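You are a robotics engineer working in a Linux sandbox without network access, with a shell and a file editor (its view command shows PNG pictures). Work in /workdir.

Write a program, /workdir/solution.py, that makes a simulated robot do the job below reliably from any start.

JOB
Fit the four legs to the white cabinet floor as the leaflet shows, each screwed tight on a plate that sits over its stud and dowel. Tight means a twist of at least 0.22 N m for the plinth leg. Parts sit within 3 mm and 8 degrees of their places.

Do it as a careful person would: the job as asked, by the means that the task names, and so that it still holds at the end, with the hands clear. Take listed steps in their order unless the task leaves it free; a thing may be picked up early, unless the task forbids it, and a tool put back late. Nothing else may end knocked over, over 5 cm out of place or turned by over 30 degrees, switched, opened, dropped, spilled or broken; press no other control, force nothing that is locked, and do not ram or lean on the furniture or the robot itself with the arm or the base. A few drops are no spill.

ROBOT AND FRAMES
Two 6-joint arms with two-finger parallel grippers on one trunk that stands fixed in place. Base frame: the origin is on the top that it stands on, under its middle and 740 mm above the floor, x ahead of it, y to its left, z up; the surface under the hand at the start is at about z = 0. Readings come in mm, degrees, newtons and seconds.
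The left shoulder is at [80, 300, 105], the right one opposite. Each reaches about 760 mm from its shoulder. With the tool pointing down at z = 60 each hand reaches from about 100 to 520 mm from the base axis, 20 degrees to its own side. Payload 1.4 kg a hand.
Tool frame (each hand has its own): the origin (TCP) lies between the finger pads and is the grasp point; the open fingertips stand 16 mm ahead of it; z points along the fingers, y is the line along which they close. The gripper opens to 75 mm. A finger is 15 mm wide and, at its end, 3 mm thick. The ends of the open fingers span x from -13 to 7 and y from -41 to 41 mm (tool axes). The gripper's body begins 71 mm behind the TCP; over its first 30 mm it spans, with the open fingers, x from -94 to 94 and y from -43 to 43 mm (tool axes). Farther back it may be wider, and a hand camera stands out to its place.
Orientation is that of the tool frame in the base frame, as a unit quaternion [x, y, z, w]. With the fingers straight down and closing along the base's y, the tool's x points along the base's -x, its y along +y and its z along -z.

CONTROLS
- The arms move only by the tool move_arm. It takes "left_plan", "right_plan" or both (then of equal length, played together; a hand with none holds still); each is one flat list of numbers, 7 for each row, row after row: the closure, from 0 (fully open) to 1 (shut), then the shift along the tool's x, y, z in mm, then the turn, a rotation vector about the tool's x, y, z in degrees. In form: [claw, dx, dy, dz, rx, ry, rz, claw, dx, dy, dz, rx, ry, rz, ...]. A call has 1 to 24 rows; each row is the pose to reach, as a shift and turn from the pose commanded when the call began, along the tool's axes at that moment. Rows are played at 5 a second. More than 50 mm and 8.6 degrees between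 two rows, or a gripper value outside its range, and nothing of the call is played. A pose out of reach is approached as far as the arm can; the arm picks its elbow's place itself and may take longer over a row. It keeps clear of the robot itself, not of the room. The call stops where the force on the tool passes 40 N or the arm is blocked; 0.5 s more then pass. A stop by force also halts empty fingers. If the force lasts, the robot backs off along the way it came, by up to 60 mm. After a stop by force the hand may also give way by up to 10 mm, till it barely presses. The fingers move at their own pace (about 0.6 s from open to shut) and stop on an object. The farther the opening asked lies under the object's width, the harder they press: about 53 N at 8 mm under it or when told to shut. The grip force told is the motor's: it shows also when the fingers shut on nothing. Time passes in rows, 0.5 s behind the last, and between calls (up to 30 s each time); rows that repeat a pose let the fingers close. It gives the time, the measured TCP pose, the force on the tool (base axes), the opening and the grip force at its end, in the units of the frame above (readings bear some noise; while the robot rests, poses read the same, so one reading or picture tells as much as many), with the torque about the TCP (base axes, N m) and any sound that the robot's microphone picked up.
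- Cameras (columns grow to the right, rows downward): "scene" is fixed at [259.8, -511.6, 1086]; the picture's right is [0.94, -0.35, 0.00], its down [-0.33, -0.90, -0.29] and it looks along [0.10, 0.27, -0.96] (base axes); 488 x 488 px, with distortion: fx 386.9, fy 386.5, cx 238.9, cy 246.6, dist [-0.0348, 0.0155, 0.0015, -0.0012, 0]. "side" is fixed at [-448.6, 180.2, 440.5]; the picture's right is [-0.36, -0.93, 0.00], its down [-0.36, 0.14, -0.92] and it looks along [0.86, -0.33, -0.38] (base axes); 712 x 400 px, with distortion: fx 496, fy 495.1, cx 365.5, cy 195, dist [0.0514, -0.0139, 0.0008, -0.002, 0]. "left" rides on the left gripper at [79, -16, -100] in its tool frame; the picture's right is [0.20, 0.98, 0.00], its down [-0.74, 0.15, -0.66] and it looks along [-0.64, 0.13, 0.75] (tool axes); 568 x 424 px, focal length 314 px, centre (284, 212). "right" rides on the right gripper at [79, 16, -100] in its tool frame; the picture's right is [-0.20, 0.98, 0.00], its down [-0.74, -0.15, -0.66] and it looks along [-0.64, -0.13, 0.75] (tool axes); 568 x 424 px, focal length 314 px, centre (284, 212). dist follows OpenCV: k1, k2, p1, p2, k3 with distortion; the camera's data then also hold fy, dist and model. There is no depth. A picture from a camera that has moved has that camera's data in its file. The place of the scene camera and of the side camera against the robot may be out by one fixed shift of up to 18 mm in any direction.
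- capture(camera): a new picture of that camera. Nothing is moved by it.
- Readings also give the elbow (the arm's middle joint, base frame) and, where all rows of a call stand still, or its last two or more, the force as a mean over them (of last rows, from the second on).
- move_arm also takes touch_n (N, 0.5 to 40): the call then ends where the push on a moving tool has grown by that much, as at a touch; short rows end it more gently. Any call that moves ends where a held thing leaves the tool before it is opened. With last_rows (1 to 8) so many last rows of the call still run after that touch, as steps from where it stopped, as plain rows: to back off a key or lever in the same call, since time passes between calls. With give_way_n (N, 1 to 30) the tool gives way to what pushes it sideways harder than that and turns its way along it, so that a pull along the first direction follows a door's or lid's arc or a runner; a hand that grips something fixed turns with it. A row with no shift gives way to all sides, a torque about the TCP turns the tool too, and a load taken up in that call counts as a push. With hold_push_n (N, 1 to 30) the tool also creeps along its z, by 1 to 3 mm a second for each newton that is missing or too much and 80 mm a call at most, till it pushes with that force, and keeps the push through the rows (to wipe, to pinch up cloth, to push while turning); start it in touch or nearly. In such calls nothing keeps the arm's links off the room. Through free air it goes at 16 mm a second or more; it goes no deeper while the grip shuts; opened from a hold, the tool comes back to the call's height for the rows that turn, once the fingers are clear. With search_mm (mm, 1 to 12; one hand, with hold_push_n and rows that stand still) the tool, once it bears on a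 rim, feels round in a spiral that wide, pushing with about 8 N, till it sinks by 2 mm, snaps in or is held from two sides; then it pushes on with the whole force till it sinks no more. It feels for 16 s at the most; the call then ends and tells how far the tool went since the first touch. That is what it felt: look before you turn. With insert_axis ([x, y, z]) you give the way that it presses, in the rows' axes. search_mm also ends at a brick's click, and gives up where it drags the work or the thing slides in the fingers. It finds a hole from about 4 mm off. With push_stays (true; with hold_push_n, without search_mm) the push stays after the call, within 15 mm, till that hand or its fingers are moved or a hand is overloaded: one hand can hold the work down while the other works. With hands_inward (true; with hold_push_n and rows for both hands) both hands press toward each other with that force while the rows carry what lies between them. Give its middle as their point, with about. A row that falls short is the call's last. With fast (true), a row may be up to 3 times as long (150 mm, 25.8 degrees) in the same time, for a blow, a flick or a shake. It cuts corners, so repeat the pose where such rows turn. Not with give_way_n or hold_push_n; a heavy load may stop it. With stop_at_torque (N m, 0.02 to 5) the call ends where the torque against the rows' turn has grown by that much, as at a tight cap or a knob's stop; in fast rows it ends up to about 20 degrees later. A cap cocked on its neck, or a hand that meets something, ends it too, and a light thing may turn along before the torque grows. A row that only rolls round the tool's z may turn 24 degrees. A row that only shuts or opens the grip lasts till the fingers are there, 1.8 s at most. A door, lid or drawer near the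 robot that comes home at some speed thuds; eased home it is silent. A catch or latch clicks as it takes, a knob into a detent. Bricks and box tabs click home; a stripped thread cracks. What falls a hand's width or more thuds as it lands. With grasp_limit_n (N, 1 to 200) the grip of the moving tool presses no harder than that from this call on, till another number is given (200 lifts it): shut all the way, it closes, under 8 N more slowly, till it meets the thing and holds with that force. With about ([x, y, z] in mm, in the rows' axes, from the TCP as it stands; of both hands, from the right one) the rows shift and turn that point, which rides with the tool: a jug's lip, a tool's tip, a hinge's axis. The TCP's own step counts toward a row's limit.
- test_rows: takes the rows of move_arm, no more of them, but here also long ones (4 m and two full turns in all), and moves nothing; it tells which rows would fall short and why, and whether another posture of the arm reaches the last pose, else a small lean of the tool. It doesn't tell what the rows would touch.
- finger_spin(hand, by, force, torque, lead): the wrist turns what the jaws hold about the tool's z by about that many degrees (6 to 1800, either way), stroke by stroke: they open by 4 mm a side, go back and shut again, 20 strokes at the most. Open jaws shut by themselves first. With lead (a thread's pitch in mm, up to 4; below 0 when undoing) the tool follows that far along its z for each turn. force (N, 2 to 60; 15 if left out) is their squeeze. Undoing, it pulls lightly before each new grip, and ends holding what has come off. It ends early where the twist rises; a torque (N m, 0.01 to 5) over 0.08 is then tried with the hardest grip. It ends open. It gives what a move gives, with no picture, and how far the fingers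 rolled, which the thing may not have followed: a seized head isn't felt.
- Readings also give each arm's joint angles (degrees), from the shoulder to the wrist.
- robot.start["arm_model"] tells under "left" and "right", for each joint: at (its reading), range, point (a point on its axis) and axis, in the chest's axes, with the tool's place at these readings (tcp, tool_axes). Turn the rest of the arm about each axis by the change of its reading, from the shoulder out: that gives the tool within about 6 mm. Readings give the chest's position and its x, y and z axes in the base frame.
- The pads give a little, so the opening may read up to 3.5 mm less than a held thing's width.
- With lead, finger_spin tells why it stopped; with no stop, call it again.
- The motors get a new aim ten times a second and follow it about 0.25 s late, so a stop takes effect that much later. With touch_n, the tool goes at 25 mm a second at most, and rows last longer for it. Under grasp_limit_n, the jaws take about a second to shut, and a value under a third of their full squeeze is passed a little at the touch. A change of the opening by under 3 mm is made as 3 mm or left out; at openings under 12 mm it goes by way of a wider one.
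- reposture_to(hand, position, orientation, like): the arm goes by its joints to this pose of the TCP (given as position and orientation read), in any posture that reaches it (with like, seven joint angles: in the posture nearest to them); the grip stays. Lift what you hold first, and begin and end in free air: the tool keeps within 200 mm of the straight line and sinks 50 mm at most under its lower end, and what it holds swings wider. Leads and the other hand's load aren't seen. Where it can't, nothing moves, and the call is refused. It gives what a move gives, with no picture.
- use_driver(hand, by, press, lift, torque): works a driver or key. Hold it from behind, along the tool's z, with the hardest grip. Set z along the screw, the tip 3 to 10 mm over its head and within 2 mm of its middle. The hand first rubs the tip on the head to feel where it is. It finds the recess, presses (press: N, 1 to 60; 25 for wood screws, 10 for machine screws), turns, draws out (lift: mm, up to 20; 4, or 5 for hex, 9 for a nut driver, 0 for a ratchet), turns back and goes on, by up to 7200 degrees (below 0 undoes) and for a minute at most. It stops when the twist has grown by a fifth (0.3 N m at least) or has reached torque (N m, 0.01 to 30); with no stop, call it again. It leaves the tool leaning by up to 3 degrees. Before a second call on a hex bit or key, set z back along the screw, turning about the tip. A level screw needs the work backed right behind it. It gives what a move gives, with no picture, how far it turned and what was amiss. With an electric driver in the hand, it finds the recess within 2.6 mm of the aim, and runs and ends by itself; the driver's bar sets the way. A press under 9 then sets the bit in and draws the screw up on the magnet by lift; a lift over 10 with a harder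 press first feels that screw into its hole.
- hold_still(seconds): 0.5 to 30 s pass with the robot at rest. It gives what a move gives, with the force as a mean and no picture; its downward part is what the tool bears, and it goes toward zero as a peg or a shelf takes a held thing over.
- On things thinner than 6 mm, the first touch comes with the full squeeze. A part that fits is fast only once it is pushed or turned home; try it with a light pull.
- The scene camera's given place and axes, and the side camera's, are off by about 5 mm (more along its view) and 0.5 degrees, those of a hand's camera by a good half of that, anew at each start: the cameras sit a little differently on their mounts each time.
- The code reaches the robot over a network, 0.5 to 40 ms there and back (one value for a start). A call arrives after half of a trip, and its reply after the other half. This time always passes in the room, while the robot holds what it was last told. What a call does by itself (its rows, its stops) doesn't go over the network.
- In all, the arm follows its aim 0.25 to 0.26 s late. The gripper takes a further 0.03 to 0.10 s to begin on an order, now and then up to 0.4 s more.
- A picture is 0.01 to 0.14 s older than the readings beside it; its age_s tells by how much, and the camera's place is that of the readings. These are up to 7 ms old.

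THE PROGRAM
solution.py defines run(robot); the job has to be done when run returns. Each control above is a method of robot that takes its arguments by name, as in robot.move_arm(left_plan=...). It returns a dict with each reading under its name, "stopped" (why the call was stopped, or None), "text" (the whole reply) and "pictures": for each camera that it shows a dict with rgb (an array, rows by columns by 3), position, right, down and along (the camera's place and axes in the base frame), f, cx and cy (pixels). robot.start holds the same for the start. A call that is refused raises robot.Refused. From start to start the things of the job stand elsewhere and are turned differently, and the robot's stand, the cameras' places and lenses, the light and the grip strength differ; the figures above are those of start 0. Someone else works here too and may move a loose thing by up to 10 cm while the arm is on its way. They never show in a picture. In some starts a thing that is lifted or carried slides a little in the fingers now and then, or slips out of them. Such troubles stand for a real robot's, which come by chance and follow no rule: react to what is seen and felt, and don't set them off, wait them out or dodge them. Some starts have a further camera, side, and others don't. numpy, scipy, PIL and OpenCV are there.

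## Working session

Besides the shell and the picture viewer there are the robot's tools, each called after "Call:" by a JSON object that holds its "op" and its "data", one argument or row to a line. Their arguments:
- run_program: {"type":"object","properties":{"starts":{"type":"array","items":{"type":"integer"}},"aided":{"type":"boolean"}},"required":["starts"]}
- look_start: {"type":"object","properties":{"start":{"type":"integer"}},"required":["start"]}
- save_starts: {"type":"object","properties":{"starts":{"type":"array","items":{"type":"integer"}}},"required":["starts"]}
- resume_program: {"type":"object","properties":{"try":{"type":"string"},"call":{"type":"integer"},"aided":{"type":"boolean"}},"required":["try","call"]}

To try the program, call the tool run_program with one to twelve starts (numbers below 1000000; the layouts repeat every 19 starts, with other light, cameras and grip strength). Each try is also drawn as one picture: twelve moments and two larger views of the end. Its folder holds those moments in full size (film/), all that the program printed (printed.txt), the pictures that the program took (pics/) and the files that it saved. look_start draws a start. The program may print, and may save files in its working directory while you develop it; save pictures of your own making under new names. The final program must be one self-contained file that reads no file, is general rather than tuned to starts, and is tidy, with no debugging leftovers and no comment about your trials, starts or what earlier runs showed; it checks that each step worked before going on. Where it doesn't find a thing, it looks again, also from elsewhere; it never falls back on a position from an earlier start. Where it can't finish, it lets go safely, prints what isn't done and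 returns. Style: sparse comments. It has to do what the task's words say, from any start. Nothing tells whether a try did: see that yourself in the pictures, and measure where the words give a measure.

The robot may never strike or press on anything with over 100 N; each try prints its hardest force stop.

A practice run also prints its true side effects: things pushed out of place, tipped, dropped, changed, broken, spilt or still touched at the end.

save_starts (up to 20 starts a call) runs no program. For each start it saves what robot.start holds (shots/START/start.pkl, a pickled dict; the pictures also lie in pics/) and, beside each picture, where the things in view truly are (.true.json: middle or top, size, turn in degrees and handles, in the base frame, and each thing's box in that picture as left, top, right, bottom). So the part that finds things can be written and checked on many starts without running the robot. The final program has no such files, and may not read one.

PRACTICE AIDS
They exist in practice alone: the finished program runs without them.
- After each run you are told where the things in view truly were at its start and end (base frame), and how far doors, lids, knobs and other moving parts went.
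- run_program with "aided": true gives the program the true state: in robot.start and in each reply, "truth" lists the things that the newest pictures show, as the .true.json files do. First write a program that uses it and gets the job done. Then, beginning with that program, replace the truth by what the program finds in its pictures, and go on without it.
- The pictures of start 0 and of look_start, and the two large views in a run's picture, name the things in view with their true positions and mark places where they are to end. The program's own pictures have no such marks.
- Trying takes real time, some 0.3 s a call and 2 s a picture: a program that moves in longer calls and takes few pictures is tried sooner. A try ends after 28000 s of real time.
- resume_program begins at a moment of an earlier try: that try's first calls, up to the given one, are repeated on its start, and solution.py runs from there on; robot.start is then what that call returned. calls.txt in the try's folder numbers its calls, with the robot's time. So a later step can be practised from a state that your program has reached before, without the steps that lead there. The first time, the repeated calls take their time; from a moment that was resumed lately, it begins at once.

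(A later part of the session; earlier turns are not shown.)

```bash
cd /workdir && cat src/d_room.py src/e_look.py
```

```text
# ---------------------------------------------------------------- keeping clear

CLUTTER = 28.0      # things lower than this are not looked for
TIP_BALLS = 14
SURE = 0.45         # what scores less in a picture is seldom a part
BENCH = np.array([(-420, -760), (490, 760)])     # its corners, seen from the board


def block(M, half, radius=0.0):
    """A box about M's origin, widened sideways by radius; a cylinder if it has no width of its own."""
    return inv(M), np.array(half, float), radius


def upright_cylinder(M, radius, low, high):
    return block(M @ shift(0, 0, (low + high) / 2), (0, 0, (high - low) / 2), radius)


def pedestal(arm):
    return upright_cylinder(frame(p=arm.base), 45, -105, 45)


def part_blocks(part):
    if part.kind == "leg":
        return [upright_cylinder(part.pose, 15, 0, 68), upright_cylinder(part.pose, 24, 68, LEG_LENGTH)]
    return [upright_cylinder(part.pose, 19, 0, PLATE_HEIGHT), block(part.pose @ shift(8, 0, 2), (14, 0, 2), 24)]


def gaps_to(balls, blocks, limit=60.0):
    """Each ball's distance from the nearest block, up to a limit."""
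    flat = balls.reshape(-1, 4).astype(np.float32)
    gaps = np.full(len(flat), limit, np.float32)
    for to_local, half, radius in blocks:
        to_local = to_local.astype(np.float32)
        beyond = np.abs(to_local[:3, :3] @ flat[:, :3].T + to_local[:3, 3:]) - half[:, None].astype(np.float32)
        near = np.flatnonzero(beyond.max(0) < flat[:, 3] + (radius + limit))
        x, y, z = np.maximum(beyond[:, near], 0)
        gaps[near] = np.minimum(gaps[near], np.hypot(np.maximum(np.hypot(x, y) - radius, 0), z) - flat[near, 3])
    return gaps.reshape(balls.shape[:-1])


class Room:
    """What is known of the things around the robot."""

    def __init__(self, arms, rng):
        self.arms, self.rng = arms, rng
        self.board = self.leaflet = None
        self.loose, self.mistaken = [], []
        self.fitted = {"plate": {}, "leg": {}}

    def things(self):
        return self.loose + [part for parts in self.fitted.values() for part in parts.values()]

    def board_shape(self):
        plated = list(self.fitted["plate"])
        return board_shape([i for i in range(len(SEATS)) if i not in plated], plated)

    def missing(self, kind):
        return len(SEATS) - len(self.fitted[kind])

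    def slack_legs(self):
        return {seat: leg for seat, leg in self.fitted["leg"].items() if not leg.tight}

    def candidates(self, kind):
        """The likeliest loose parts of a kind, as many as are still needed."""
        return sorted((part for part in self.loose if part.kind == kind), key=lambda p: -p.score)[:self.missing(kind)]

    def find_parts(self, view, low, high, close):
        """The loose parts that a view shows; those count less where a close look has found nothing."""
        parts = find_parts(view, low, high, self.floor, RESTS["plate" if self.missing("plate") else "leg"], close)
        for part in parts:
            part.score *= 0.6 ** sum(part.distance(other) < 30 for other in self.mistaken)
        return [part for part in parts if self.on_bench(part.middle)]

    def floor(self, xy):
        local = apply(inv(self.board), np.concatenate([xy, 0 * xy[..., :1]], -1).reshape(-1, 3))
        return BOARD_TOP * (np.abs(local[:, :2]) < (110, 165)).all(1).reshape(np.shape(xy)[:-1])

    def settled(self, kind, pose):
        """How a part that was measured so lies in truth, unless it rests on something unknown."""
        part = Part(kind, pose)
        floor = self.floor(part.middle[:2])
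        if part.upright:
            rest = frame(pose[:3, :3], np.r_[pose[:2, 3], floor])
        elif kind == "leg":
            rest = leg_lying(part.middle[:2], heading(pose[:3, 2]), floor)
        else:
            rest = pose
        return rest if np.abs(Part(kind, rest).spine() - part.spine()).max() < 7 else pose

    def on_bench(self, p):
        local = apply(inv(self.board), p.reshape(-1, 3))[:, :2]
        from_robot = norm(p.reshape(-1, 1, 3)[..., :2] - [(0, 0), *(arm.base[:2] for arm in self.arms)])
        inside = (local > BENCH[0]).all(1) & (local < BENCH[1]).all(1) & (from_robot > 70).all(1)
        return inside.reshape(p.shape[:-1])

    def spots(self):
        """Places on the bench where a part could lie within reach."""
        P = apply(self.board, grid(*[np.arange(low + 20, high, 40) for low, high in BENCH.T], [0]))
        reach = np.min([norm(P[:, :2] - arm.base[:2]) for arm in self.arms], 0)
        free = gaps_to(np.c_[P, np.full(len(P), 10.0)], [self.leaflet_block()]) > 0
        return P[free & (P[:, 0] > 0) & (reach > 90) & (reach < 780) & (norm(P[:, :2]) > 90)]

    def leaflet_block(self):
        return block(leaflet_face(self.leaflet) @ shift(0, 0, -60), (LEAFLET_SIZE[1] / 2, LEAFLET_SIZE[0] / 2, 64))

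    def behind_leaflet(self, eyes, P):
        a, b = (apply(inv(leaflet_face(self.leaflet)), X) for X in (eyes, P))
        a, b = a[:, None], b[None]
        crossing = a + (b - a) * (a[..., 2:] / (a[..., 2:] - b[..., 2:] + 1e-9))
        within = (np.abs(crossing[..., :2]) < np.array(LEAFLET_SIZE[::-1]) / 2 + 20).all(-1)
        return within & (a[..., 2] * b[..., 2] < 0)

    def leaflet_solid(self):
        return apply(leaflet_face(self.leaflet), grid(*[(-size / 2, size / 2) for size in LEAFLET_SIZE[::-1]], [0]))

    def blocks(self, arm, without=(), other_arm=True):
        B = self.board
        blocks = [block(B @ shift(0, 0, -9), (110, 165, 9)),
                  block(B @ shift(1000, 0, 0), (510, 2000, 2000)), block(B @ shift(0, -1520, 0), (2000, 500, 2000)),
                  self.leaflet_block()]
        blocks += [block(B @ shift(0, y, -6), (36, 15, 12)) for y in (-180, 180)]
        blocks += [upright_cylinder(B @ S, 5, 0, STUD_HEIGHT) for S in SEATS]
        blocks += [upright_cylinder(B @ S @ shift(TAIL, 0, 0), 4, 0, 10) for S in SEATS]
        blocks += [b for part in self.things() if part not in without for b in part_blocks(part)]
        robot = [POST + np.r_[arm.errors[:3], 0]]
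        for other in self.arms:
            if other is not arm:
                blocks.append(upright_cylinder(frame(p=other.base), 65, -105, 60 if other_arm else 330))
                if other_arm:
                    robot.append(other.balls(other.q)[[0, 1, 20, 21, 28, 34, 40, 41, *range(-10, 0)]] + (0, 0, 0, 15))
        return blocks + [upright_cylinder(frame(p=b[:3]), b[3], -0.8 * b[3], 0.8 * b[3]) for b in np.vstack(robot)]

    def clearance(self, arm, q, blocks):
        """How far the arm and its load keep from everything, low clutter included."""
        balls = arm.balls(q)
        hand = balls[..., :-10, :]
        own = np.minimum(gaps_to(hand, [pedestal(arm)]).min(-1), wrist_radius(q) - 50)
        return np.minimum(np.minimum(gaps_to(balls, blocks), balls[..., 2] - balls[..., 3] - CLUTTER).min(-1), own)

    def route(self, arm, goal, margin):
        """Corners of a free way from the arm's joint angles to the goal's, or None."""
        blocks, start = self.blocks(arm), arm.q
        ends = self.clearance(arm, np.array([start, goal]), blocks)

        def free(corners):
            q = np.vstack([np.linspace(a, b, 2 + int(np.abs(b - a).max() / (2 * DEG)))
                           for a, b in zip(corners, corners[1:])])
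            run = np.r_[0, np.cumsum(norm(np.diff(forward(arm.base, q)[:, :3, 3], axis=0)))]
            needed = np.minimum(margin, np.minimum(ends[0] + 0.15 * run, ends[1] + 0.15 * (run[-1] - run)) - 3)
            return (self.clearance(arm, q, blocks) >= needed).all()

        if free([start, goal]):
            return [start, goal]
        for attempt in range(900):
            size = (6 + attempt / 8) * DEG
            lift = np.array([0, -1, 0.3, 0.5, 0, 0]) * size * self.rng.uniform(0.2, 1.3, (2, 1))
            along = np.sort(self.rng.uniform(0, 1, (2, 1)), 0) if attempt % 2 else np.array([[0], [1]])
            vias = start + (goal - start) * along + lift + self.rng.normal(0, 0.4 * size, (2, 6))
            corners = [start, *np.clip(vias, LOWER + 8 * DEG, UPPER - 8 * DEG), goal]
            if free(corners):
                return next((c for c in (corners[:2] + corners[3:], corners[:1] + corners[2:]) if free(c)), corners)
        return None


# ---------------------------------------------------------------- finding things

PARKING = (100, 138, 62, 20, -20)


def folded(arm, outward):
    return np.array([outward if arm.side == "left" else -outward, 0, 80, 82, 0, 0]) * DEG


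class Surveyor:
    """Finds the things, moves the arms about, and calibrates them on the board."""

    def __init__(self, robot):
        self.robot, self.rng = robot, np.random.default_rng(0)
        self.arms = [Arm(robot, side) for side in SHOULDER]
        self.room = Room(self.arms, self.rng)
        self.scene_pose = None

    def go(self, arm, q):
        """The soft arm arrives low, so where there is little room it makes for a place above its goal first."""
        above = q - np.array([0, 4, 0, 0, 0, 0]) * DEG
        room_there, room_above = self.room.clearance(arm, np.array([q, above]), self.room.blocks(arm))
        ends = [above, q] if room_there < min(room_above, 45) else [q]
        for margin in (25, 45, 25, 15) if arm.calibrated else (45, 60, 45, 30):
            corners = self.room.route(arm, ends[0], margin)
            if corners and arm.may_pass(corners + ends[1:]) and all(map(arm.follow, corners[1:] + ends[1:])):
                return
        arm.bad_poses.append(forward(arm.base, q))
        raise Failed(f"no free way for the {arm.side} arm")

    def go_to(self, arm, M):
        q = arm.solve(M)
        if arm.play_left(q) < -3 * DEG:
            raise Failed(f"the {arm.side} arm does not reach")
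        self.go(arm, q)

    def park(self, arm, first=PARKING[0]):
        """Fold the arm up, turned outward by the first of these angles that it can get to."""
        blocks = self.room.blocks(arm)
        for turn in (first,) + PARKING:
            q = folded(arm, turn)
            with suppress(Failed):
                if self.room.clearance(arm, q, blocks) > 50:
                    if np.abs(arm.q - q).max() > 8 * DEG:
                        self.go(arm, q)
                    return

    def scene_view(self, picture=None):
        view = View(picture or self.robot.capture(camera="scene")["pictures"]["scene"], self.scene_pose)
        view.cover(solids_of(POST) + [P for arm in self.arms for P in arm.solids()], 4)
        return view

    def find_board(self, view):
        """Fix the board's place and the leaflet's, and set the scene camera right against the board."""
        seen = find_board(view)
        if seen is None:
            return False
        if self.room.board is None:
            self.room.board = frame(spin(2, heading(seen[:3, 0])), np.r_[seen[:2, 3], BOARD_TOP])
        self.scene_pose = view.pose = self.room.board @ inv(seen) @ view.pose
        self.room.leaflet = find_leaflet(view, self.room.board, self.rng)
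        return True

    def first_look(self):
        view = self.scene_view(self.robot.start["pictures"]["scene"])
        for turn in (None,) + PARKING[:2]:
            if self.find_board(view):
                break
            for arm in self.arms:
                arm.follow(np.r_[arm.q[0], folded(arm, 0)[1:]] if turn is None else folded(arm, turn))
            view = self.scene_view()
        if self.room.board is None and not self.find_board(view):
            raise Failed("the cabinet floor was not found")
        self.survey(view)
        for arm in self.arms:
            self.park(arm)
        self.find_board(self.scene_view())
        self.take_stock()

    def take_stock(self):
        """Look about till every loose part is accounted for, so that none is in the way unseen."""
        for _ in self.further_looks(rounds=1):
            if all(sum(part.score > SURE for part in self.room.candidates(kind)) == self.room.missing(kind)
                   for kind in KINDS):
                return

    def overview(self, turn=PARKING[0]):
        """Survey the bench with the arms parked."""
        for arm in self.arms:
            self.park(arm, turn)
        return self.survey(self.scene_view())

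    def survey(self, view, close=False):
        """Bring the list of loose parts up to date as far as the view shows them."""
        room = self.room
        fitted = [part for parts in room.fitted.values() for part in parts.values()]
        view.cover([room.leaflet_solid()] + [P for part in fitted for P in part.solids()], 2)
        corners = apply(room.board, grid(*BENCH.T, [0]))[:, :2]
        if close:
            corners = view.pose[:2, 3] + grid((-450, 450), (-450, 450))
        found = [part for part in room.find_parts(view, corners.min(0), corners.max(0), close) if part.score > 0.3]
        for old in list(room.loose):
            new = min(found, key=old.distance, default=None)
            if new and old.distance(new) < 26:
                if old.resembles(new) or (new.score < old.score and not view.shows(old)):
                    old.score = max(old.score, new.score)
                    found.remove(new)
                else:
                    room.loose.remove(old)
            elif view.shows(old) and not close:
                room.loose.remove(old)
        room.loose += found
        debug("survey", None, view, [(p.shape, p.pose) for p in room.loose], [(p.kind, *p.middle[:2].round().tolist(), round(p.score, 2)) for p in room.loose])
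        return view

    def further_looks(self, rounds=2):
        """Look from one place after another, pausing after each look: with the scene camera, then with the
        hands at what that did not show, and in a second round at everything."""
        spots = self.room.spots()
        around, need = spots[:, None] + ring(40, 0, n=6), np.ones(len(spots))
        for turn in PARKING[:4]:
            need[self.overview(turn).visible(around).all(1)] = 0
            yield
        for _ in range(rounds):
            for arm in self.arms:
                mine = (spots[:, 1] * np.sign(arm.base[1]) > -100) & (need > 0)
                q, sees = self.viewpoints(arm, spots[mine], spots) if mine.any() else ([], [])
                while len(q) and (sees @ need).max() >= 1:
                    best = np.argmax(sees @ need)
                    need[sees[best]] *= 0.45
                    try:
                        self.make_ready(arm)
                        self.go(arm, q[best])
                    except Failed:
                        continue
                    need[self.survey(arm.look(), close=True).visible(around).all(1) & sees[best]] = 0
                    yield
            need[:] = 1
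            self.room.mistaken.clear()

    def make_ready(self, arm):
        for other in self.arms:
            if other is not arm:
                self.park(other)
        if not arm.calibrated:
            self.calibrate(arm)

    def sight_board(self, arm, view, doubt=1.0):
        """The board as this view shows it, or None. The arm learns from it."""
        room, M, believed = self.room, self.room.board, arm.pose
        view.cover([P for part in room.loose + list(room.fitted["leg"].values()) for P in part.solids()], 3)
        if doubt > 1:
            M = snap_board(view, M, doubt * spread((5, 5, 3), 0.7), arm.pose, self.rng)
        fit = view.fit(room.board_shape(), M, spread(6, 1.5), (12, 8, 4, 2, 2))
        debug("board", arm.side, view, [(room.board_shape(), fit.pose)], fit.match, fit.seen,
              between(room.board, fit.pose) / spread(1, 1))
        if fit.match < 0.78 or fit.seen < (0.35 if doubt > 1 else 0.025):
            return None
        arm.sight_board(view, fit, room.board)
        return arm.pose @ inv(believed) @ fit.pose

    def viewpoints(self, arm, aims, P, n=6000):
        """Free joint angles from which the hand's camera looks at one of the aims, and the points it sees from each."""
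        room, rng = self.room, self.rng
        aims = rng.choice(aims, n) + rng.normal(0, 30, (n, 3)) * (1, 1, 0)
        R = (spin(2, heading(aims - arm.base) + rng.uniform(-0.7, 0.7, n))
             @ spin(1, math.pi - rng.uniform(-15, 60, n) * DEG) @ spin(0, rng.uniform(-0.5, 0.5, n))
             @ spin(2, rng.uniform(-2, 2, n)))
        sight = R @ arm.mount[:3, :3] @ np.array([0, -0.25, 0.97])
        q = arm.solve(frame(R, aims - sight * rng.uniform(230, 380, (n, 1)) - R @ arm.mount[:3, 3]))
        q = q[(arm.play_left(q) > 5 * DEG) & (sight[:, 2] < -0.55)]
        q = q[room.clearance(arm, q, room.blocks(arm)) > 45]
        cameras = forward(arm.base, q) @ arm.mount
        X = apply(inv(cameras), P)
        x, y = X[..., 0] / np.maximum(X[..., 2], 1), X[..., 1] / np.maximum(X[..., 2], 1)
        between_fingers = (np.abs(x + 0.05 * np.sign(arm.base[1])) < 0.22) & (y < 0.35)
        in_picture = (np.abs(x) < 0.83) & (y > -0.6) & ((y < 0.25 * np.abs(x) - 0.15) | between_fingers)
        steep = norm(X) < 2 * cameras[:, 2, 3:]
        return q, in_picture & steep & ~room.behind_leaflet(cameras[:, :3, 3], P)

    def calibrate(self, arm, doubts=(5, 3, 2, 1.5, 1.5, 1.2, 1.2)):
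        board = self.room.board
        q, sees = self.viewpoints(arm, board[None, :3, 3], apply(board, rectangle_rim(110, 165, 20)[0]))
        share = sees.mean(1)
        if len(q) < len(doubts):
            raise Failed(f"the {arm.side} hand cannot look at the board")
        good, used = share >= min(0.5, np.quantile(share, 0.7)), []
        q, share = q[good], share[good]
        arm.gap, arm.board_sightings = FULL_OPENING, []
        for _ in range(2 * len(doubts)):
            novelty = np.min([norm((q - u) * (1, 1, 1, 1, 1.5, 0.5)) for u in used] + [np.ones(len(q))], 0)
            best = np.argmax(novelty + share - 0.15 * np.abs(q - arm.q).max(1))
            used.append(q[best])
            self.go(arm, q[best])
            view = arm.look()
            arm.sight_fingers(view)
            self.sight_board(arm, arm.view_of(view.picture), doubts[len(arm.board_sightings)])
            if len(arm.board_sightings) == len(doubts):
                arm.calibrated = True
                debug("calibrated", arm.side, None, (), arm.errors / np.r_[1, 1, 1, [DEG] * 9, spread(1, 1)], np.abs(arm.misfits(arm.errors)).max())
                return
        raise Failed(f"the {arm.side} hand's camera does not find the board")
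```

```bash
cd /workdir && cat src/f_plan.py src/g_hands.py
```

```text
# ---------------------------------------------------------------- choosing grips

@dataclass(eq=False)
class Grip:
    """The tool leans by tilt, and the pads meet the part's axis at this height, so deep ahead of the TCP."""
    tilt: float
    height: float
    depth: float
    width: float
    gap: float
    cost: float

    def __post_init__(self):
        R = spin(1, math.pi - self.tilt)
        self.pose = frame(R, self.height * UP - R @ (-1, 0, self.depth))


def clears_foot(grip):
    foot = part_blocks(Part("leg", np.eye(4)))[1:]
    hand = carried(grip.pose, hand_balls("left", grip.width + 1))
    return gaps_to(hand if grip.width < FOOT_WIDTH else hand[28:], foot).min() > 3


USUAL_GRIPS = {
    "plate": [Grip(t, 7 + 6 * (math.cos(t) + abs(math.sin(t))), 9, BOSS_WIDTH, 62, 0.6 * abs(t))
              for t in np.array([0, 10, 20, 30, 38, 43, 46, 49, -10, -20, -30]) * DEG],
    "leg": [Grip(t, FOOT_AT, 4, FOOT_WIDTH, 70, 0.3 * (t < 0))
            for t in np.array([0, 8, 16, 24, 32, 40, 47, 54, 61, 68, 82, 97, 110, 120,
                               -8, -16, -45, -52, -60, -68, -82, -97, -110]) * DEG]}
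# For a leg that lies far off or close to something: with the fingertips, or by the tube.
SPARE_GRIPS = list(filter(clears_foot, (
    Grip(t, height, depth, width, width + room, cost) for t in np.arange(-130, 147, 2) * DEG if abs(t) > 25 * DEG
    for height, depth, width, room, cost in (
        (FOOT_AT, 10, FOOT_WIDTH, 16, 1.0), (38, 6, TUBE_WIDTH, 18, 0.6), (50, 10.5, TUBE_WIDTH, 13, 1.4),
        (32, 10.5, TUBE_WIDTH, 13, 1.5), (14, 10.5, TUBE_WIDTH, 13, 1.8)))))
# For a plate that lies upside down.
FLANGE_GRIPS = [Grip(math.pi + t, 2, 7, FLANGE_WIDTH, 70, 0) for t in np.array([-28, 30, 40, 44, 48]) * DEG]
TURNS, FINE_TURNS = np.arange(24) * 15 * DEG, np.arange(120) * 3 * DEG
LIFT, BACK_OFF = 38.0, 45.0
STEP_COST = 3.0


def backed_off(M, distance):
    """The tool drawn back and up, along the plane of its fingers."""
    y, z = M[..., :3, 1], M[..., :3, 2]
    away = UP - y * y[..., 2:] - 0.7 * z
    return frame(M[..., :3, :3], M[..., :3, 3] + distance * away / norm(away)[..., None])


def lifted(arm, M):
    """The tool raised, and drawn in a little where the arm is stretched."""
    out = (M[..., :3, 3] - arm.base) * (1, 1, 0)
    inward = np.clip((norm(out) - 590) / 3, 0, 25) / norm(out)
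    return frame(M[..., :3, :3], M[..., :3, 3] + LIFT * UP - out * inward[..., None])


def shortfall(value, least, ample):
    share = np.clip((ample - value) / (ample - least), 0, None)
    return np.where(share > 1, np.inf, share ** 2 + 4 * np.minimum(share, 1) ** 8)


def reluctance(arm, tools):
    """A cost for tool poses like those in which something has gone wrong."""
    unlike = [norm(tools[..., :3, 3] - bad[:3, 3]) / 70 + norm(tools[..., :3, 1:3] - bad[:3, 1:3]).sum(-1) / 0.8
              for bad in arm.bad_poses]
    return 2.5 * np.exp(-np.square(unlike)).sum(0)


def longest_run(ok):
    """First index and length of the longest stretch of true values round a circle."""
    best, length = (0, 0), 0
    for i in range(2 * len(ok)):
        length = min(length + 1, len(ok)) if ok[i % len(ok)] else 0
        best = max(best, ((i - length + 1) % len(ok), length), key=lambda run: run[1])
    return best


@dataclass
class Move:
    """One arm takes a part and puts it on a seat or, for another grip, on the board."""
    cost: float
    arm: Arm
    part: Part
    grip: Grip
    take: np.ndarray        # the tool's pose in the part's frame
    target: np.ndarray
    seat: object = None


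def easiest(moves):
    return min((move for move in moves if np.isfinite(move.cost)), key=lambda move: move.cost, default=None)


class Planner:
    def __init__(self, room):
        self.room = room
        self.leeway = 0.0       # by how much the usual distances may be undercut

    def strain(self, arm, part, tools, gap, slack=0.0, in_and_out=True):
        """How awkward each tool pose is, with the way in and out; infinite if it can't be had."""
        blocks = self.room.blocks(arm, [part], other_arm=False)
        ways = [tools, backed_off(tools, BACK_OFF), lifted(arm, tools)] if in_and_out else [tools]
        q = arm.solve(np.array(ways))
        cost = shortfall(arm.play_left(q).min(0) / DEG + slack, 1, 14)
        cost += shortfall(wrist_radius(q).min(0) + slack, 50, 90)
        ok, slack = np.isfinite(cost), slack + self.leeway
        balls = arm.balls(q[0][ok], np.broadcast_to(gap, ok.shape)[ok], load=False)[:, TIP_BALLS:]
        height = np.min(balls[..., 2] - balls[..., 3], 1) + slack
        cost[ok] += shortfall(height, 3, 20) + shortfall(height, -40, CLUTTER + 20)
        for way in q[:2]:
            ok = np.isfinite(cost)
            balls = arm.balls(way[ok], np.broadcast_to(gap, ok.shape)[ok], load=False)
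            gaps = np.minimum(gaps_to(balls, blocks, 25), balls[..., 2] - balls[..., 3]) + slack
            own = gaps_to(balls[:, :-10], [pedestal(arm)]) + slack
            cost[ok] += (shortfall(gaps[:, :TIP_BALLS].min(1), 0, 8) + shortfall(own[:, :-3].min(1), 15, 60)
                         + shortfall(np.minimum(gaps[:, TIP_BALLS:].min(1), own.min(1)), 3, 22))
        return cost

    def grip_costs(self, arm, part, poses, grips, turns=TURNS):
        """Costs by the part's pose, the grip and the grip's turn about the part's axis."""
        tools = np.asarray(poses)[:, None, None] @ about_z(turns) @ np.array([g.pose for g in grips])[:, None]
        cost = self.strain(arm, part, tools, [[g.gap] for g in grips]) + [[g.cost] for g in grips]
        cost += reluctance(arm, tools)
        return cost + (0.25 * (1 + np.cos(turns)) if part.kind == "plate" else 3 * tools[..., 2, 1] ** 2)

    def take_costs(self, arm, part, grips):
        turns = TURNS if part.kind == "plate" else FINE_TURNS
        return self.grip_costs(arm, part, [part.pose], grips, turns)[0] + (0 if arm.calibrated else 1.5)

    def stroke(self, arm, leg, pose, take):
        """From which turn of the leg, and how far clockwise, the hand can screw it in its final pose."""
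        tools = pose @ about_z(FINE_TURNS) @ take
        first, length = longest_run(self.strain(arm, leg, tools, 70, in_and_out=False) < 1.5)
        turns = FINE_TURNS[first] + np.arange(length) * FINE_TURNS[1]
        turns = turns[max(0, length - 61) // 2:][:61]
        return (turns[-1], turns[-1] - turns[0]) if length else (0.0, 0.0)

    def goals(self, kind):
        room = self.room
        seats = [i for i in range(len(SEATS)) if i not in room.fitted[kind]]
        return seats, [raised(room.board @ SEATS[i], PLATE_HEIGHT if kind == "leg" else 0) for i in seats]

    def goal_costs(self, arm, part, poses):
        grips = USUAL_GRIPS[part.kind]
        cost = self.grip_costs(arm, part, poses, grips)
        if part.kind == "leg":
            for k, g in np.ndindex(cost.shape[:2]):
                tilt = abs(grips[g].tilt)
                start, span = self.stroke(arm, part, poses[k], grips[g].pose) if tilt < 35 * DEG else (0, 0)
                behind = (start - TURNS + 1e-6) % (2 * math.pi)
                cost[k, g] += np.where((behind < span - 40 * DEG) & (span > 55 * DEG), 0.5 * behind, np.inf)
                cost[k, g] += 2 / max(span, 0.1) + 3 * tilt + 20 * max(tilt - 25 * DEG, 0)
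        return cost + (0 if arm.calibrated else 1.5)

    def stages(self, part):
        """Free places on the board where the part can be put down."""
        B, place = self.room.board, standing if part.kind == "plate" else leg_lying
        poses = [place(p, turn, BOARD_TOP) for p in apply(B, grid((-60, 0, 60), (-32, 32), [0])) for turn in TURNS[::2]]
        if part.kind == "leg":
            spots = np.r_[grid((-70, 0, 70), (-40, 0, 40), [0]), grid([0], (-120, -80, 80, 120), [0])]
            poses += list(frame(p=apply(B, spots)))
        poses = np.array(poses)
        others = [b for other in self.room.things() if other is not part for b in part_blocks(other)]
        others += [upright_cylinder(B @ S, 5, 0, STUD_HEIGHT) for S in SEATS]
        return poses[gaps_to(carried(poses, part.balls), others).min(-1) > 12]

    def resting_place(self, arm):
        """Where the part can be put down as it is now held, or None."""
        poses = self.stages(arm.part)[:, None] @ about_z(TURNS if arm.part.kind == "leg" else TURNS[:1])
        tools = poses @ inv(arm.hold)
        cost = self.strain(arm, arm.part, tools, arm.width + 20) + reluctance(arm, tools) + 3 * tools[..., 2, 1] ** 2
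        return poses.reshape(-1, 4, 4)[cost.argmin()] if np.isfinite(cost).any() else None

    def best_move(self, arm, part, grips, here, there, poses, seats=None):
        """A leg is round, so the grip's turn may differ between taking it and putting it down."""
        total = there + (here.min(-1, keepdims=True) if part.kind == "leg" else here)
        k, g, put = np.unravel_index(total.argmin(), total.shape)
        turn = FINE_TURNS[here[g].argmin()] if part.kind == "leg" else TURNS[put]
        return Move(total.min() + STEP_COST, arm, part, grips[g], about_z(turn) @ grips[g].pose,
                    poses[k] @ about_z(TURNS[put] - turn), seats and seats[k])

    def plan(self, part):
        """The first move of the easiest way to get the part onto a free seat, or None."""
        if part.kind == "plate" and part.pose[2, 2] < 0:
            return self.turning_over(part)
        arms, usual = self.room.arms, USUAL_GRIPS[part.kind]
        seats, goals = self.goals(part.kind)
        here = {arm: self.take_costs(arm, part, usual) for arm in arms}
        at_goal = {arm: self.goal_costs(arm, part, goals) for arm in arms}
        moves = [self.best_move(arm, part, usual, here[arm], at_goal[arm], goals, seats) for arm in arms]
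        stages = self.stages(part)
        if len(stages) and min(move.cost for move in moves) > 2 * STEP_COST + 1:
            at_stage = {arm: self.grip_costs(arm, part, stages, usual) for arm in arms}
            onward = self.onward_costs(part, at_stage, at_goal)[:, None, None]
            for arm in arms:
                moves.append(self.best_move(arm, part, usual, here[arm], at_stage[arm] + onward, stages))
                if part.kind == "leg" and not part.upright:
                    spare = self.take_costs(arm, part, SPARE_GRIPS)
                    best = np.argsort(spare.min(-1))[:12]
                    grips = [SPARE_GRIPS[g] for g in best]
                    there = self.grip_costs(arm, part, stages, grips) + onward
                    moves.append(self.best_move(arm, part, grips, spare[best], there, stages))
        return easiest(moves)

    def turning_over(self, plate):
        """Take the plate across its flange and tip it past its edge, as low over the board as the hand can get."""
        stages = self.stages(plate)
        tipped = np.vstack([raised(stages, height) @ frame(spin(1, way * tip * DEG))
                            for height, tip in ((52, 66), (60, 64), (72, 62), (86, 60)) for way in (1, -1)])
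        across = np.where(np.abs(np.sin(TURNS)) < 0.3, 0, np.inf)
        moves = []
        for arm in self.room.arms if len(stages) else ():
            here = self.take_costs(arm, plate, FLANGE_GRIPS) + across
            there = self.grip_costs(arm, plate, tipped, FLANGE_GRIPS) + tipped[:, 2:3, 3:] / 12
            moves.append(self.best_move(arm, plate, FLANGE_GRIPS, here, there, tipped))
        return easiest(moves)

    def onward_costs(self, part, at_stage, at_goal):
        """What it takes to get the part from each stage to a seat, by one more stage at most."""
        def by_grip(cost):
            return cost.min(-1) if part.kind == "leg" else cost.reshape(len(cost), -1)

        onward = np.array([np.inf])
        for _ in range(2):
            rest = {arm: np.r_[by_grip(at_goal[arm]), by_grip(cost) + onward[:, None]].min(0)
                    for arm, cost in at_stage.items()}
            onward = STEP_COST + np.min([(by_grip(cost) + rest[arm]).min(1) for arm, cost in at_stage.items()], 0)
        return onward

    def tightening(self, seat, leg):
        """The easiest grip on a leg that is on its thread, or None."""
        moves = []
        for arm in self.room.arms:
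            cost = self.goal_costs(arm, leg, [leg.pose])[0]
            g, turn = np.unravel_index(cost.argmin(), cost.shape)
            grip = USUAL_GRIPS["leg"][g]
            moves.append(Move(cost.min(), arm, leg, grip, grip.pose, leg.pose @ about_z(TURNS[turn]), seat))
        return easiest(moves)

    def next_move(self, kind):
        """Parts near the board go first, while it is still empty; awkward ones wait till their neighbours are gone."""
        def rank(part):
            ease = min(self.take_costs(arm, part, USUAL_GRIPS[kind]).min() for arm in self.room.arms)
            on_board = self.room.floor(part.middle[:2]) > 0
            return (min(ease, 4) + norm(part.middle - self.room.board[:3, 3]) / 150 + 2 * part.failures - 6 * on_board
                    + 10 * (part.score < SURE))

        for self.leeway in (0.0, 3.0, 6.0):
            for seat, leg in self.room.slack_legs().items():
                if move := self.tightening(seat, leg):
                    return move
            for part in sorted(self.room.candidates(kind), key=rank):
                if move := self.plan(part):
                    return move
        return None


# ---------------------------------------------------------------- handling the parts

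def rested(kind, pose):
    """A measured pose with the freedoms put right that the part's rest or roundness settles."""
    if kind == "plate":
        return frame(spin(2, heading(pose[:3, 0])), pose[:3, 3]) if Part(kind, pose).upright else pose
    foot, z = point(pose, (0, 0, FOOT_AT)), pose[:3, 2]
    if z[2] > 0.9:
        return frame(p=foot - FOOT_AT * UP)
    return frame(spin(2, heading(z)) @ spin(1, math.acos(z[2])), foot - FOOT_AT * z)


def rolled_like(M, model):
    """M turned about its own z to be as like the model as it can."""
    R = M[:3, :3].T @ model[:3, :3]
    return M @ about_z(math.atan2(R[1, 0] - R[0, 1], R[0, 0] + R[1, 1]))


class Handler(Surveyor):
    """Takes parts and puts them down."""

    def __init__(self, robot):
        super().__init__(robot)
        self.planner = Planner(self.room)

    def fit_loose(self, view, part, doubt=1.0):
        sigma = spread((6, 6, 2), (1, 1, 8)) if part.upright else spread((6, 6, 4), (5, 5, 8))
        return snap_or_search(view, part, doubt * sigma, 2 * sigma, self.rng)

    def look_at(self, arm, part):
        """A view with those fitted legs covered that stand nearer than the part."""
        view = arm.look()
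        depth = view.local(part.middle)[2]
        view.cover([P for leg in self.room.fitted["leg"].values() for P in leg.solids()
                    if view.local(leg.middle)[2] < depth and leg.distance(part) > 20], 5)
        return view

    def locate(self, arm, part):
        """Measure a loose part and its neighbours from close by; gives the part as this hand sees it."""
        room, view = self.room, self.look_at(arm, part)
        others = [other for other in room.things() if other is not part]
        guesses = [part] + [guess for guess in room.find_parts(view, part.middle[:2] - 30, part.middle[:2] + 30, True)
                            if all(guess.distance(other) > 20 for other in others)]
        fit, best = max(((self.fit_loose(view, guess), guess) for guess in guesses), key=lambda pair: pair[0].merit)
        if best.kind == "plate" and fit.match < 0.88:
            fit = snap_fallen_plate(view, fit, self.rng)
        debug("locate", arm.side, view, [(best.shape, fit.pose)], best.kind, fit.match, fit.seen, point(fit.pose, best.core) - part.middle, fit.pose[2, 2:])
        seen = Part(best.kind, rested(best.kind, fit.pose))
        if fit.match < 0.6 or fit.seen < 0.3 or not view.colourless(seen):
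            room.loose.remove(part)
            room.mistaken.append(part)
            arm.bad_poses.append(backed_off(arm.pose, -BACK_OFF))
            raise Failed(f"the {part.kind} is not where it was seen")
        if seen.kind == "leg" and seen.upright:
            seen.pose = rolled_like(seen.pose, part.pose)
        part.kind, part.pose, part.score = seen.kind, room.settled(seen.kind, seen.pose), 1.0
        for other in room.loose:
            if other is not part and other.distance(part) < 100:
                fit = self.fit_loose(view, other)
                if fit.match > 0.8 and fit.seen > 0.6:
                    other.pose = room.settled(other.kind, rested(other.kind, fit.pose))
        return seen

    def take(self, move):
        """Pick the part up; False if a close look shows that the move must be planned anew."""
        arm, part, grip = move.arm, move.part, move.grip
        kind, planned = part.kind, part.pose @ move.take
        arm.gap = grip.gap
        self.go_to(arm, backed_off(planned, BACK_OFF))
        debug("arrive", arm.side, None, (), between(backed_off(planned, BACK_OFF), arm.pose) / spread(1, 1))
        seen = self.locate(arm, part)
        change = between(planned, part.pose @ move.take)
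        before, now = self.planner.strain(arm, part, np.array([planned, part.pose @ move.take]), grip.gap, 3)
        if part.kind != kind or norm(change[:3]) > 25 or norm(change[3:]) > 15 * DEG or not now < before + 2:
            return False
        tool = seen.pose @ move.take
        if not arm.may_pass([arm.q, arm.solve(backed_off(tool, 20)), arm.solve(raised(tool, -2))]):
            arm.bad_poses.append(tool)
            return False
        arm.line(backed_off(tool, 26))
        arm.settle(backed_off(tool, 20), 2, 1, 3)
        view = self.look_at(arm, seen)
        fit = self.fit_loose(view, seen, 0.6)
        debug("near", arm.side, view, [(part.shape, fit.pose)], fit.match, fit.seen, point(fit.pose, part.core) - seen.middle)
        if fit.match < 0.5 and fit.seen > 0.3:
            raise Failed(f"the {kind} has moved")
        if fit.match > 0.75 and fit.seen > 0.45:
            seen.pose = rolled_like(rested(kind, fit.pose), seen.pose) if kind == "leg" else rested(kind, fit.pose)
        self.close_on(arm, seen.pose @ move.take, grip)
        self.room.loose.remove(part)
        arm.part, arm.width, arm.hold = part, grip.width, inv(arm.pose) @ seen.pose
        arm.hold[1, 3] -= point(arm.hold, grip.height * UP)[1]
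        if not arm.line(lifted(arm, arm.pose), 10, touching=True):
            arm.part = None
            raise Failed(f"the {kind} is caught on something")
        self.measure_hold(arm)
        return True

    def close_on(self, arm, tool, grip):
        """Go in and shut the fingers; once more, a little higher, if they meet a wider part such as a flange."""
        for height in (0, 3):
            arm.settle(backed_off(tool, 10), 1.5, 1, 2)
            arm.line(raised(tool, height + 2), 6)
            arm.settle(raised(tool, height), 1.5, 1, 3)
            off = between(tool, arm.pose)
            if norm(off[:3]) < 8:
                arm.set_gap(0)
            width = arm.opening
            debug("grip", arm.side, None, (), arm.opening, off / spread(1, 1), between(tool, arm.pose) / spread(1, 1), arm.read("ft_force"))
            if grip.width - 6 < width < grip.width + 3:
                return
            arm.set_gap(grip.gap)
            if width < grip.width:
                break
        arm.bad_poses.append(tool)
        raise Failed("the fingers did not close on the part")

    def measure_hold(self, arm):
        """See how the part now sits in the fingers. Gives the view, with the part covered."""
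        part = arm.part
        part.pose = arm.load
        view = self.look_at(arm, part)
        fit = snap_or_search(view, part, spread(2.5, 3), spread(7, 14), self.rng)
        hold = inv(arm.pose) @ fit.pose
        hold = rolled_like(hold, arm.hold) if part.kind == "leg" else hold
        debug("hold", arm.side, view, [(part.shape, fit.pose)], fit.match, fit.seen, point(hold, part.core) - point(arm.hold, part.core),
              between(arm.hold, hold)[3:] / DEG, arm.opening)
        if fit.match > 0.6 and fit.seen > 0.25:
            arm.hold, part.pose = hold, arm.pose @ hold
        elif arm.opening < arm.width - 9:
            raise Dropped(f"the {part.kind} slipped out of the {arm.side} hand")
        view.cover(part.solids(), 4)
        return view

    def lower(self, arm, floor, give=11.0):
        """Lower the part till its origin is at this height, or it bears on something and the aim lies `give` deeper."""
        while (z := arm.load[2, 3]) > floor + 0.8 and z - (arm.aim @ arm.hold)[2, 3] < give:
            if not arm.line(raised(arm.aim, -min(6, z - floor + 1.5)), 2.5, touching=True):
                raise Failed(f"the {arm.side} hand was stopped")
        return z

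    def ease(self, arm, height=-2.0):
        """Take the push off."""
        arm.line(raised(arm.aim, arm.pose[2, 3] - arm.aim[2, 3] + height), 8, touching=True)

    def let_go(self, arm, gap):
        arm.part = None
        arm.set_gap(gap)
        arm.line(backed_off(arm.pose, BACK_OFF), 12)

    def turn_over(self, arm, target):
        self.go_to(arm, target @ inv(arm.hold))
        self.let_go(arm, FULL_OPENING)
        self.take_stock()

    def put_down(self, arm, target, gap):
        part = arm.part
        self.go_to(arm, raised(target, 28) @ inv(arm.hold))
        self.measure_hold(arm)
        if np.isinf(self.planner.strain(arm, part, (target @ inv(arm.hold))[None], gap, 4)[0]):
            raise Failed(f"the {part.kind} has slid too far to be put there")
        arm.settle(raised(target, 6) @ inv(arm.hold), 2, 1, 4)
        height = self.lower(arm, target[2, 3] - 2.5, 5) - target[2, 3]
        debug("put", arm.side, None, (), between(target, arm.load) / spread(1, 1), arm.read("ft_force"))
        if height > 7:
            raise Failed(f"something is under the {part.kind}")
        self.ease(arm)
        part.pose = rested(part.kind, frame(target[:3, :3], np.r_[arm.load[:2, 3], target[2, 3]]))
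        self.room.loose.append(part)
        self.let_go(arm, gap)
```

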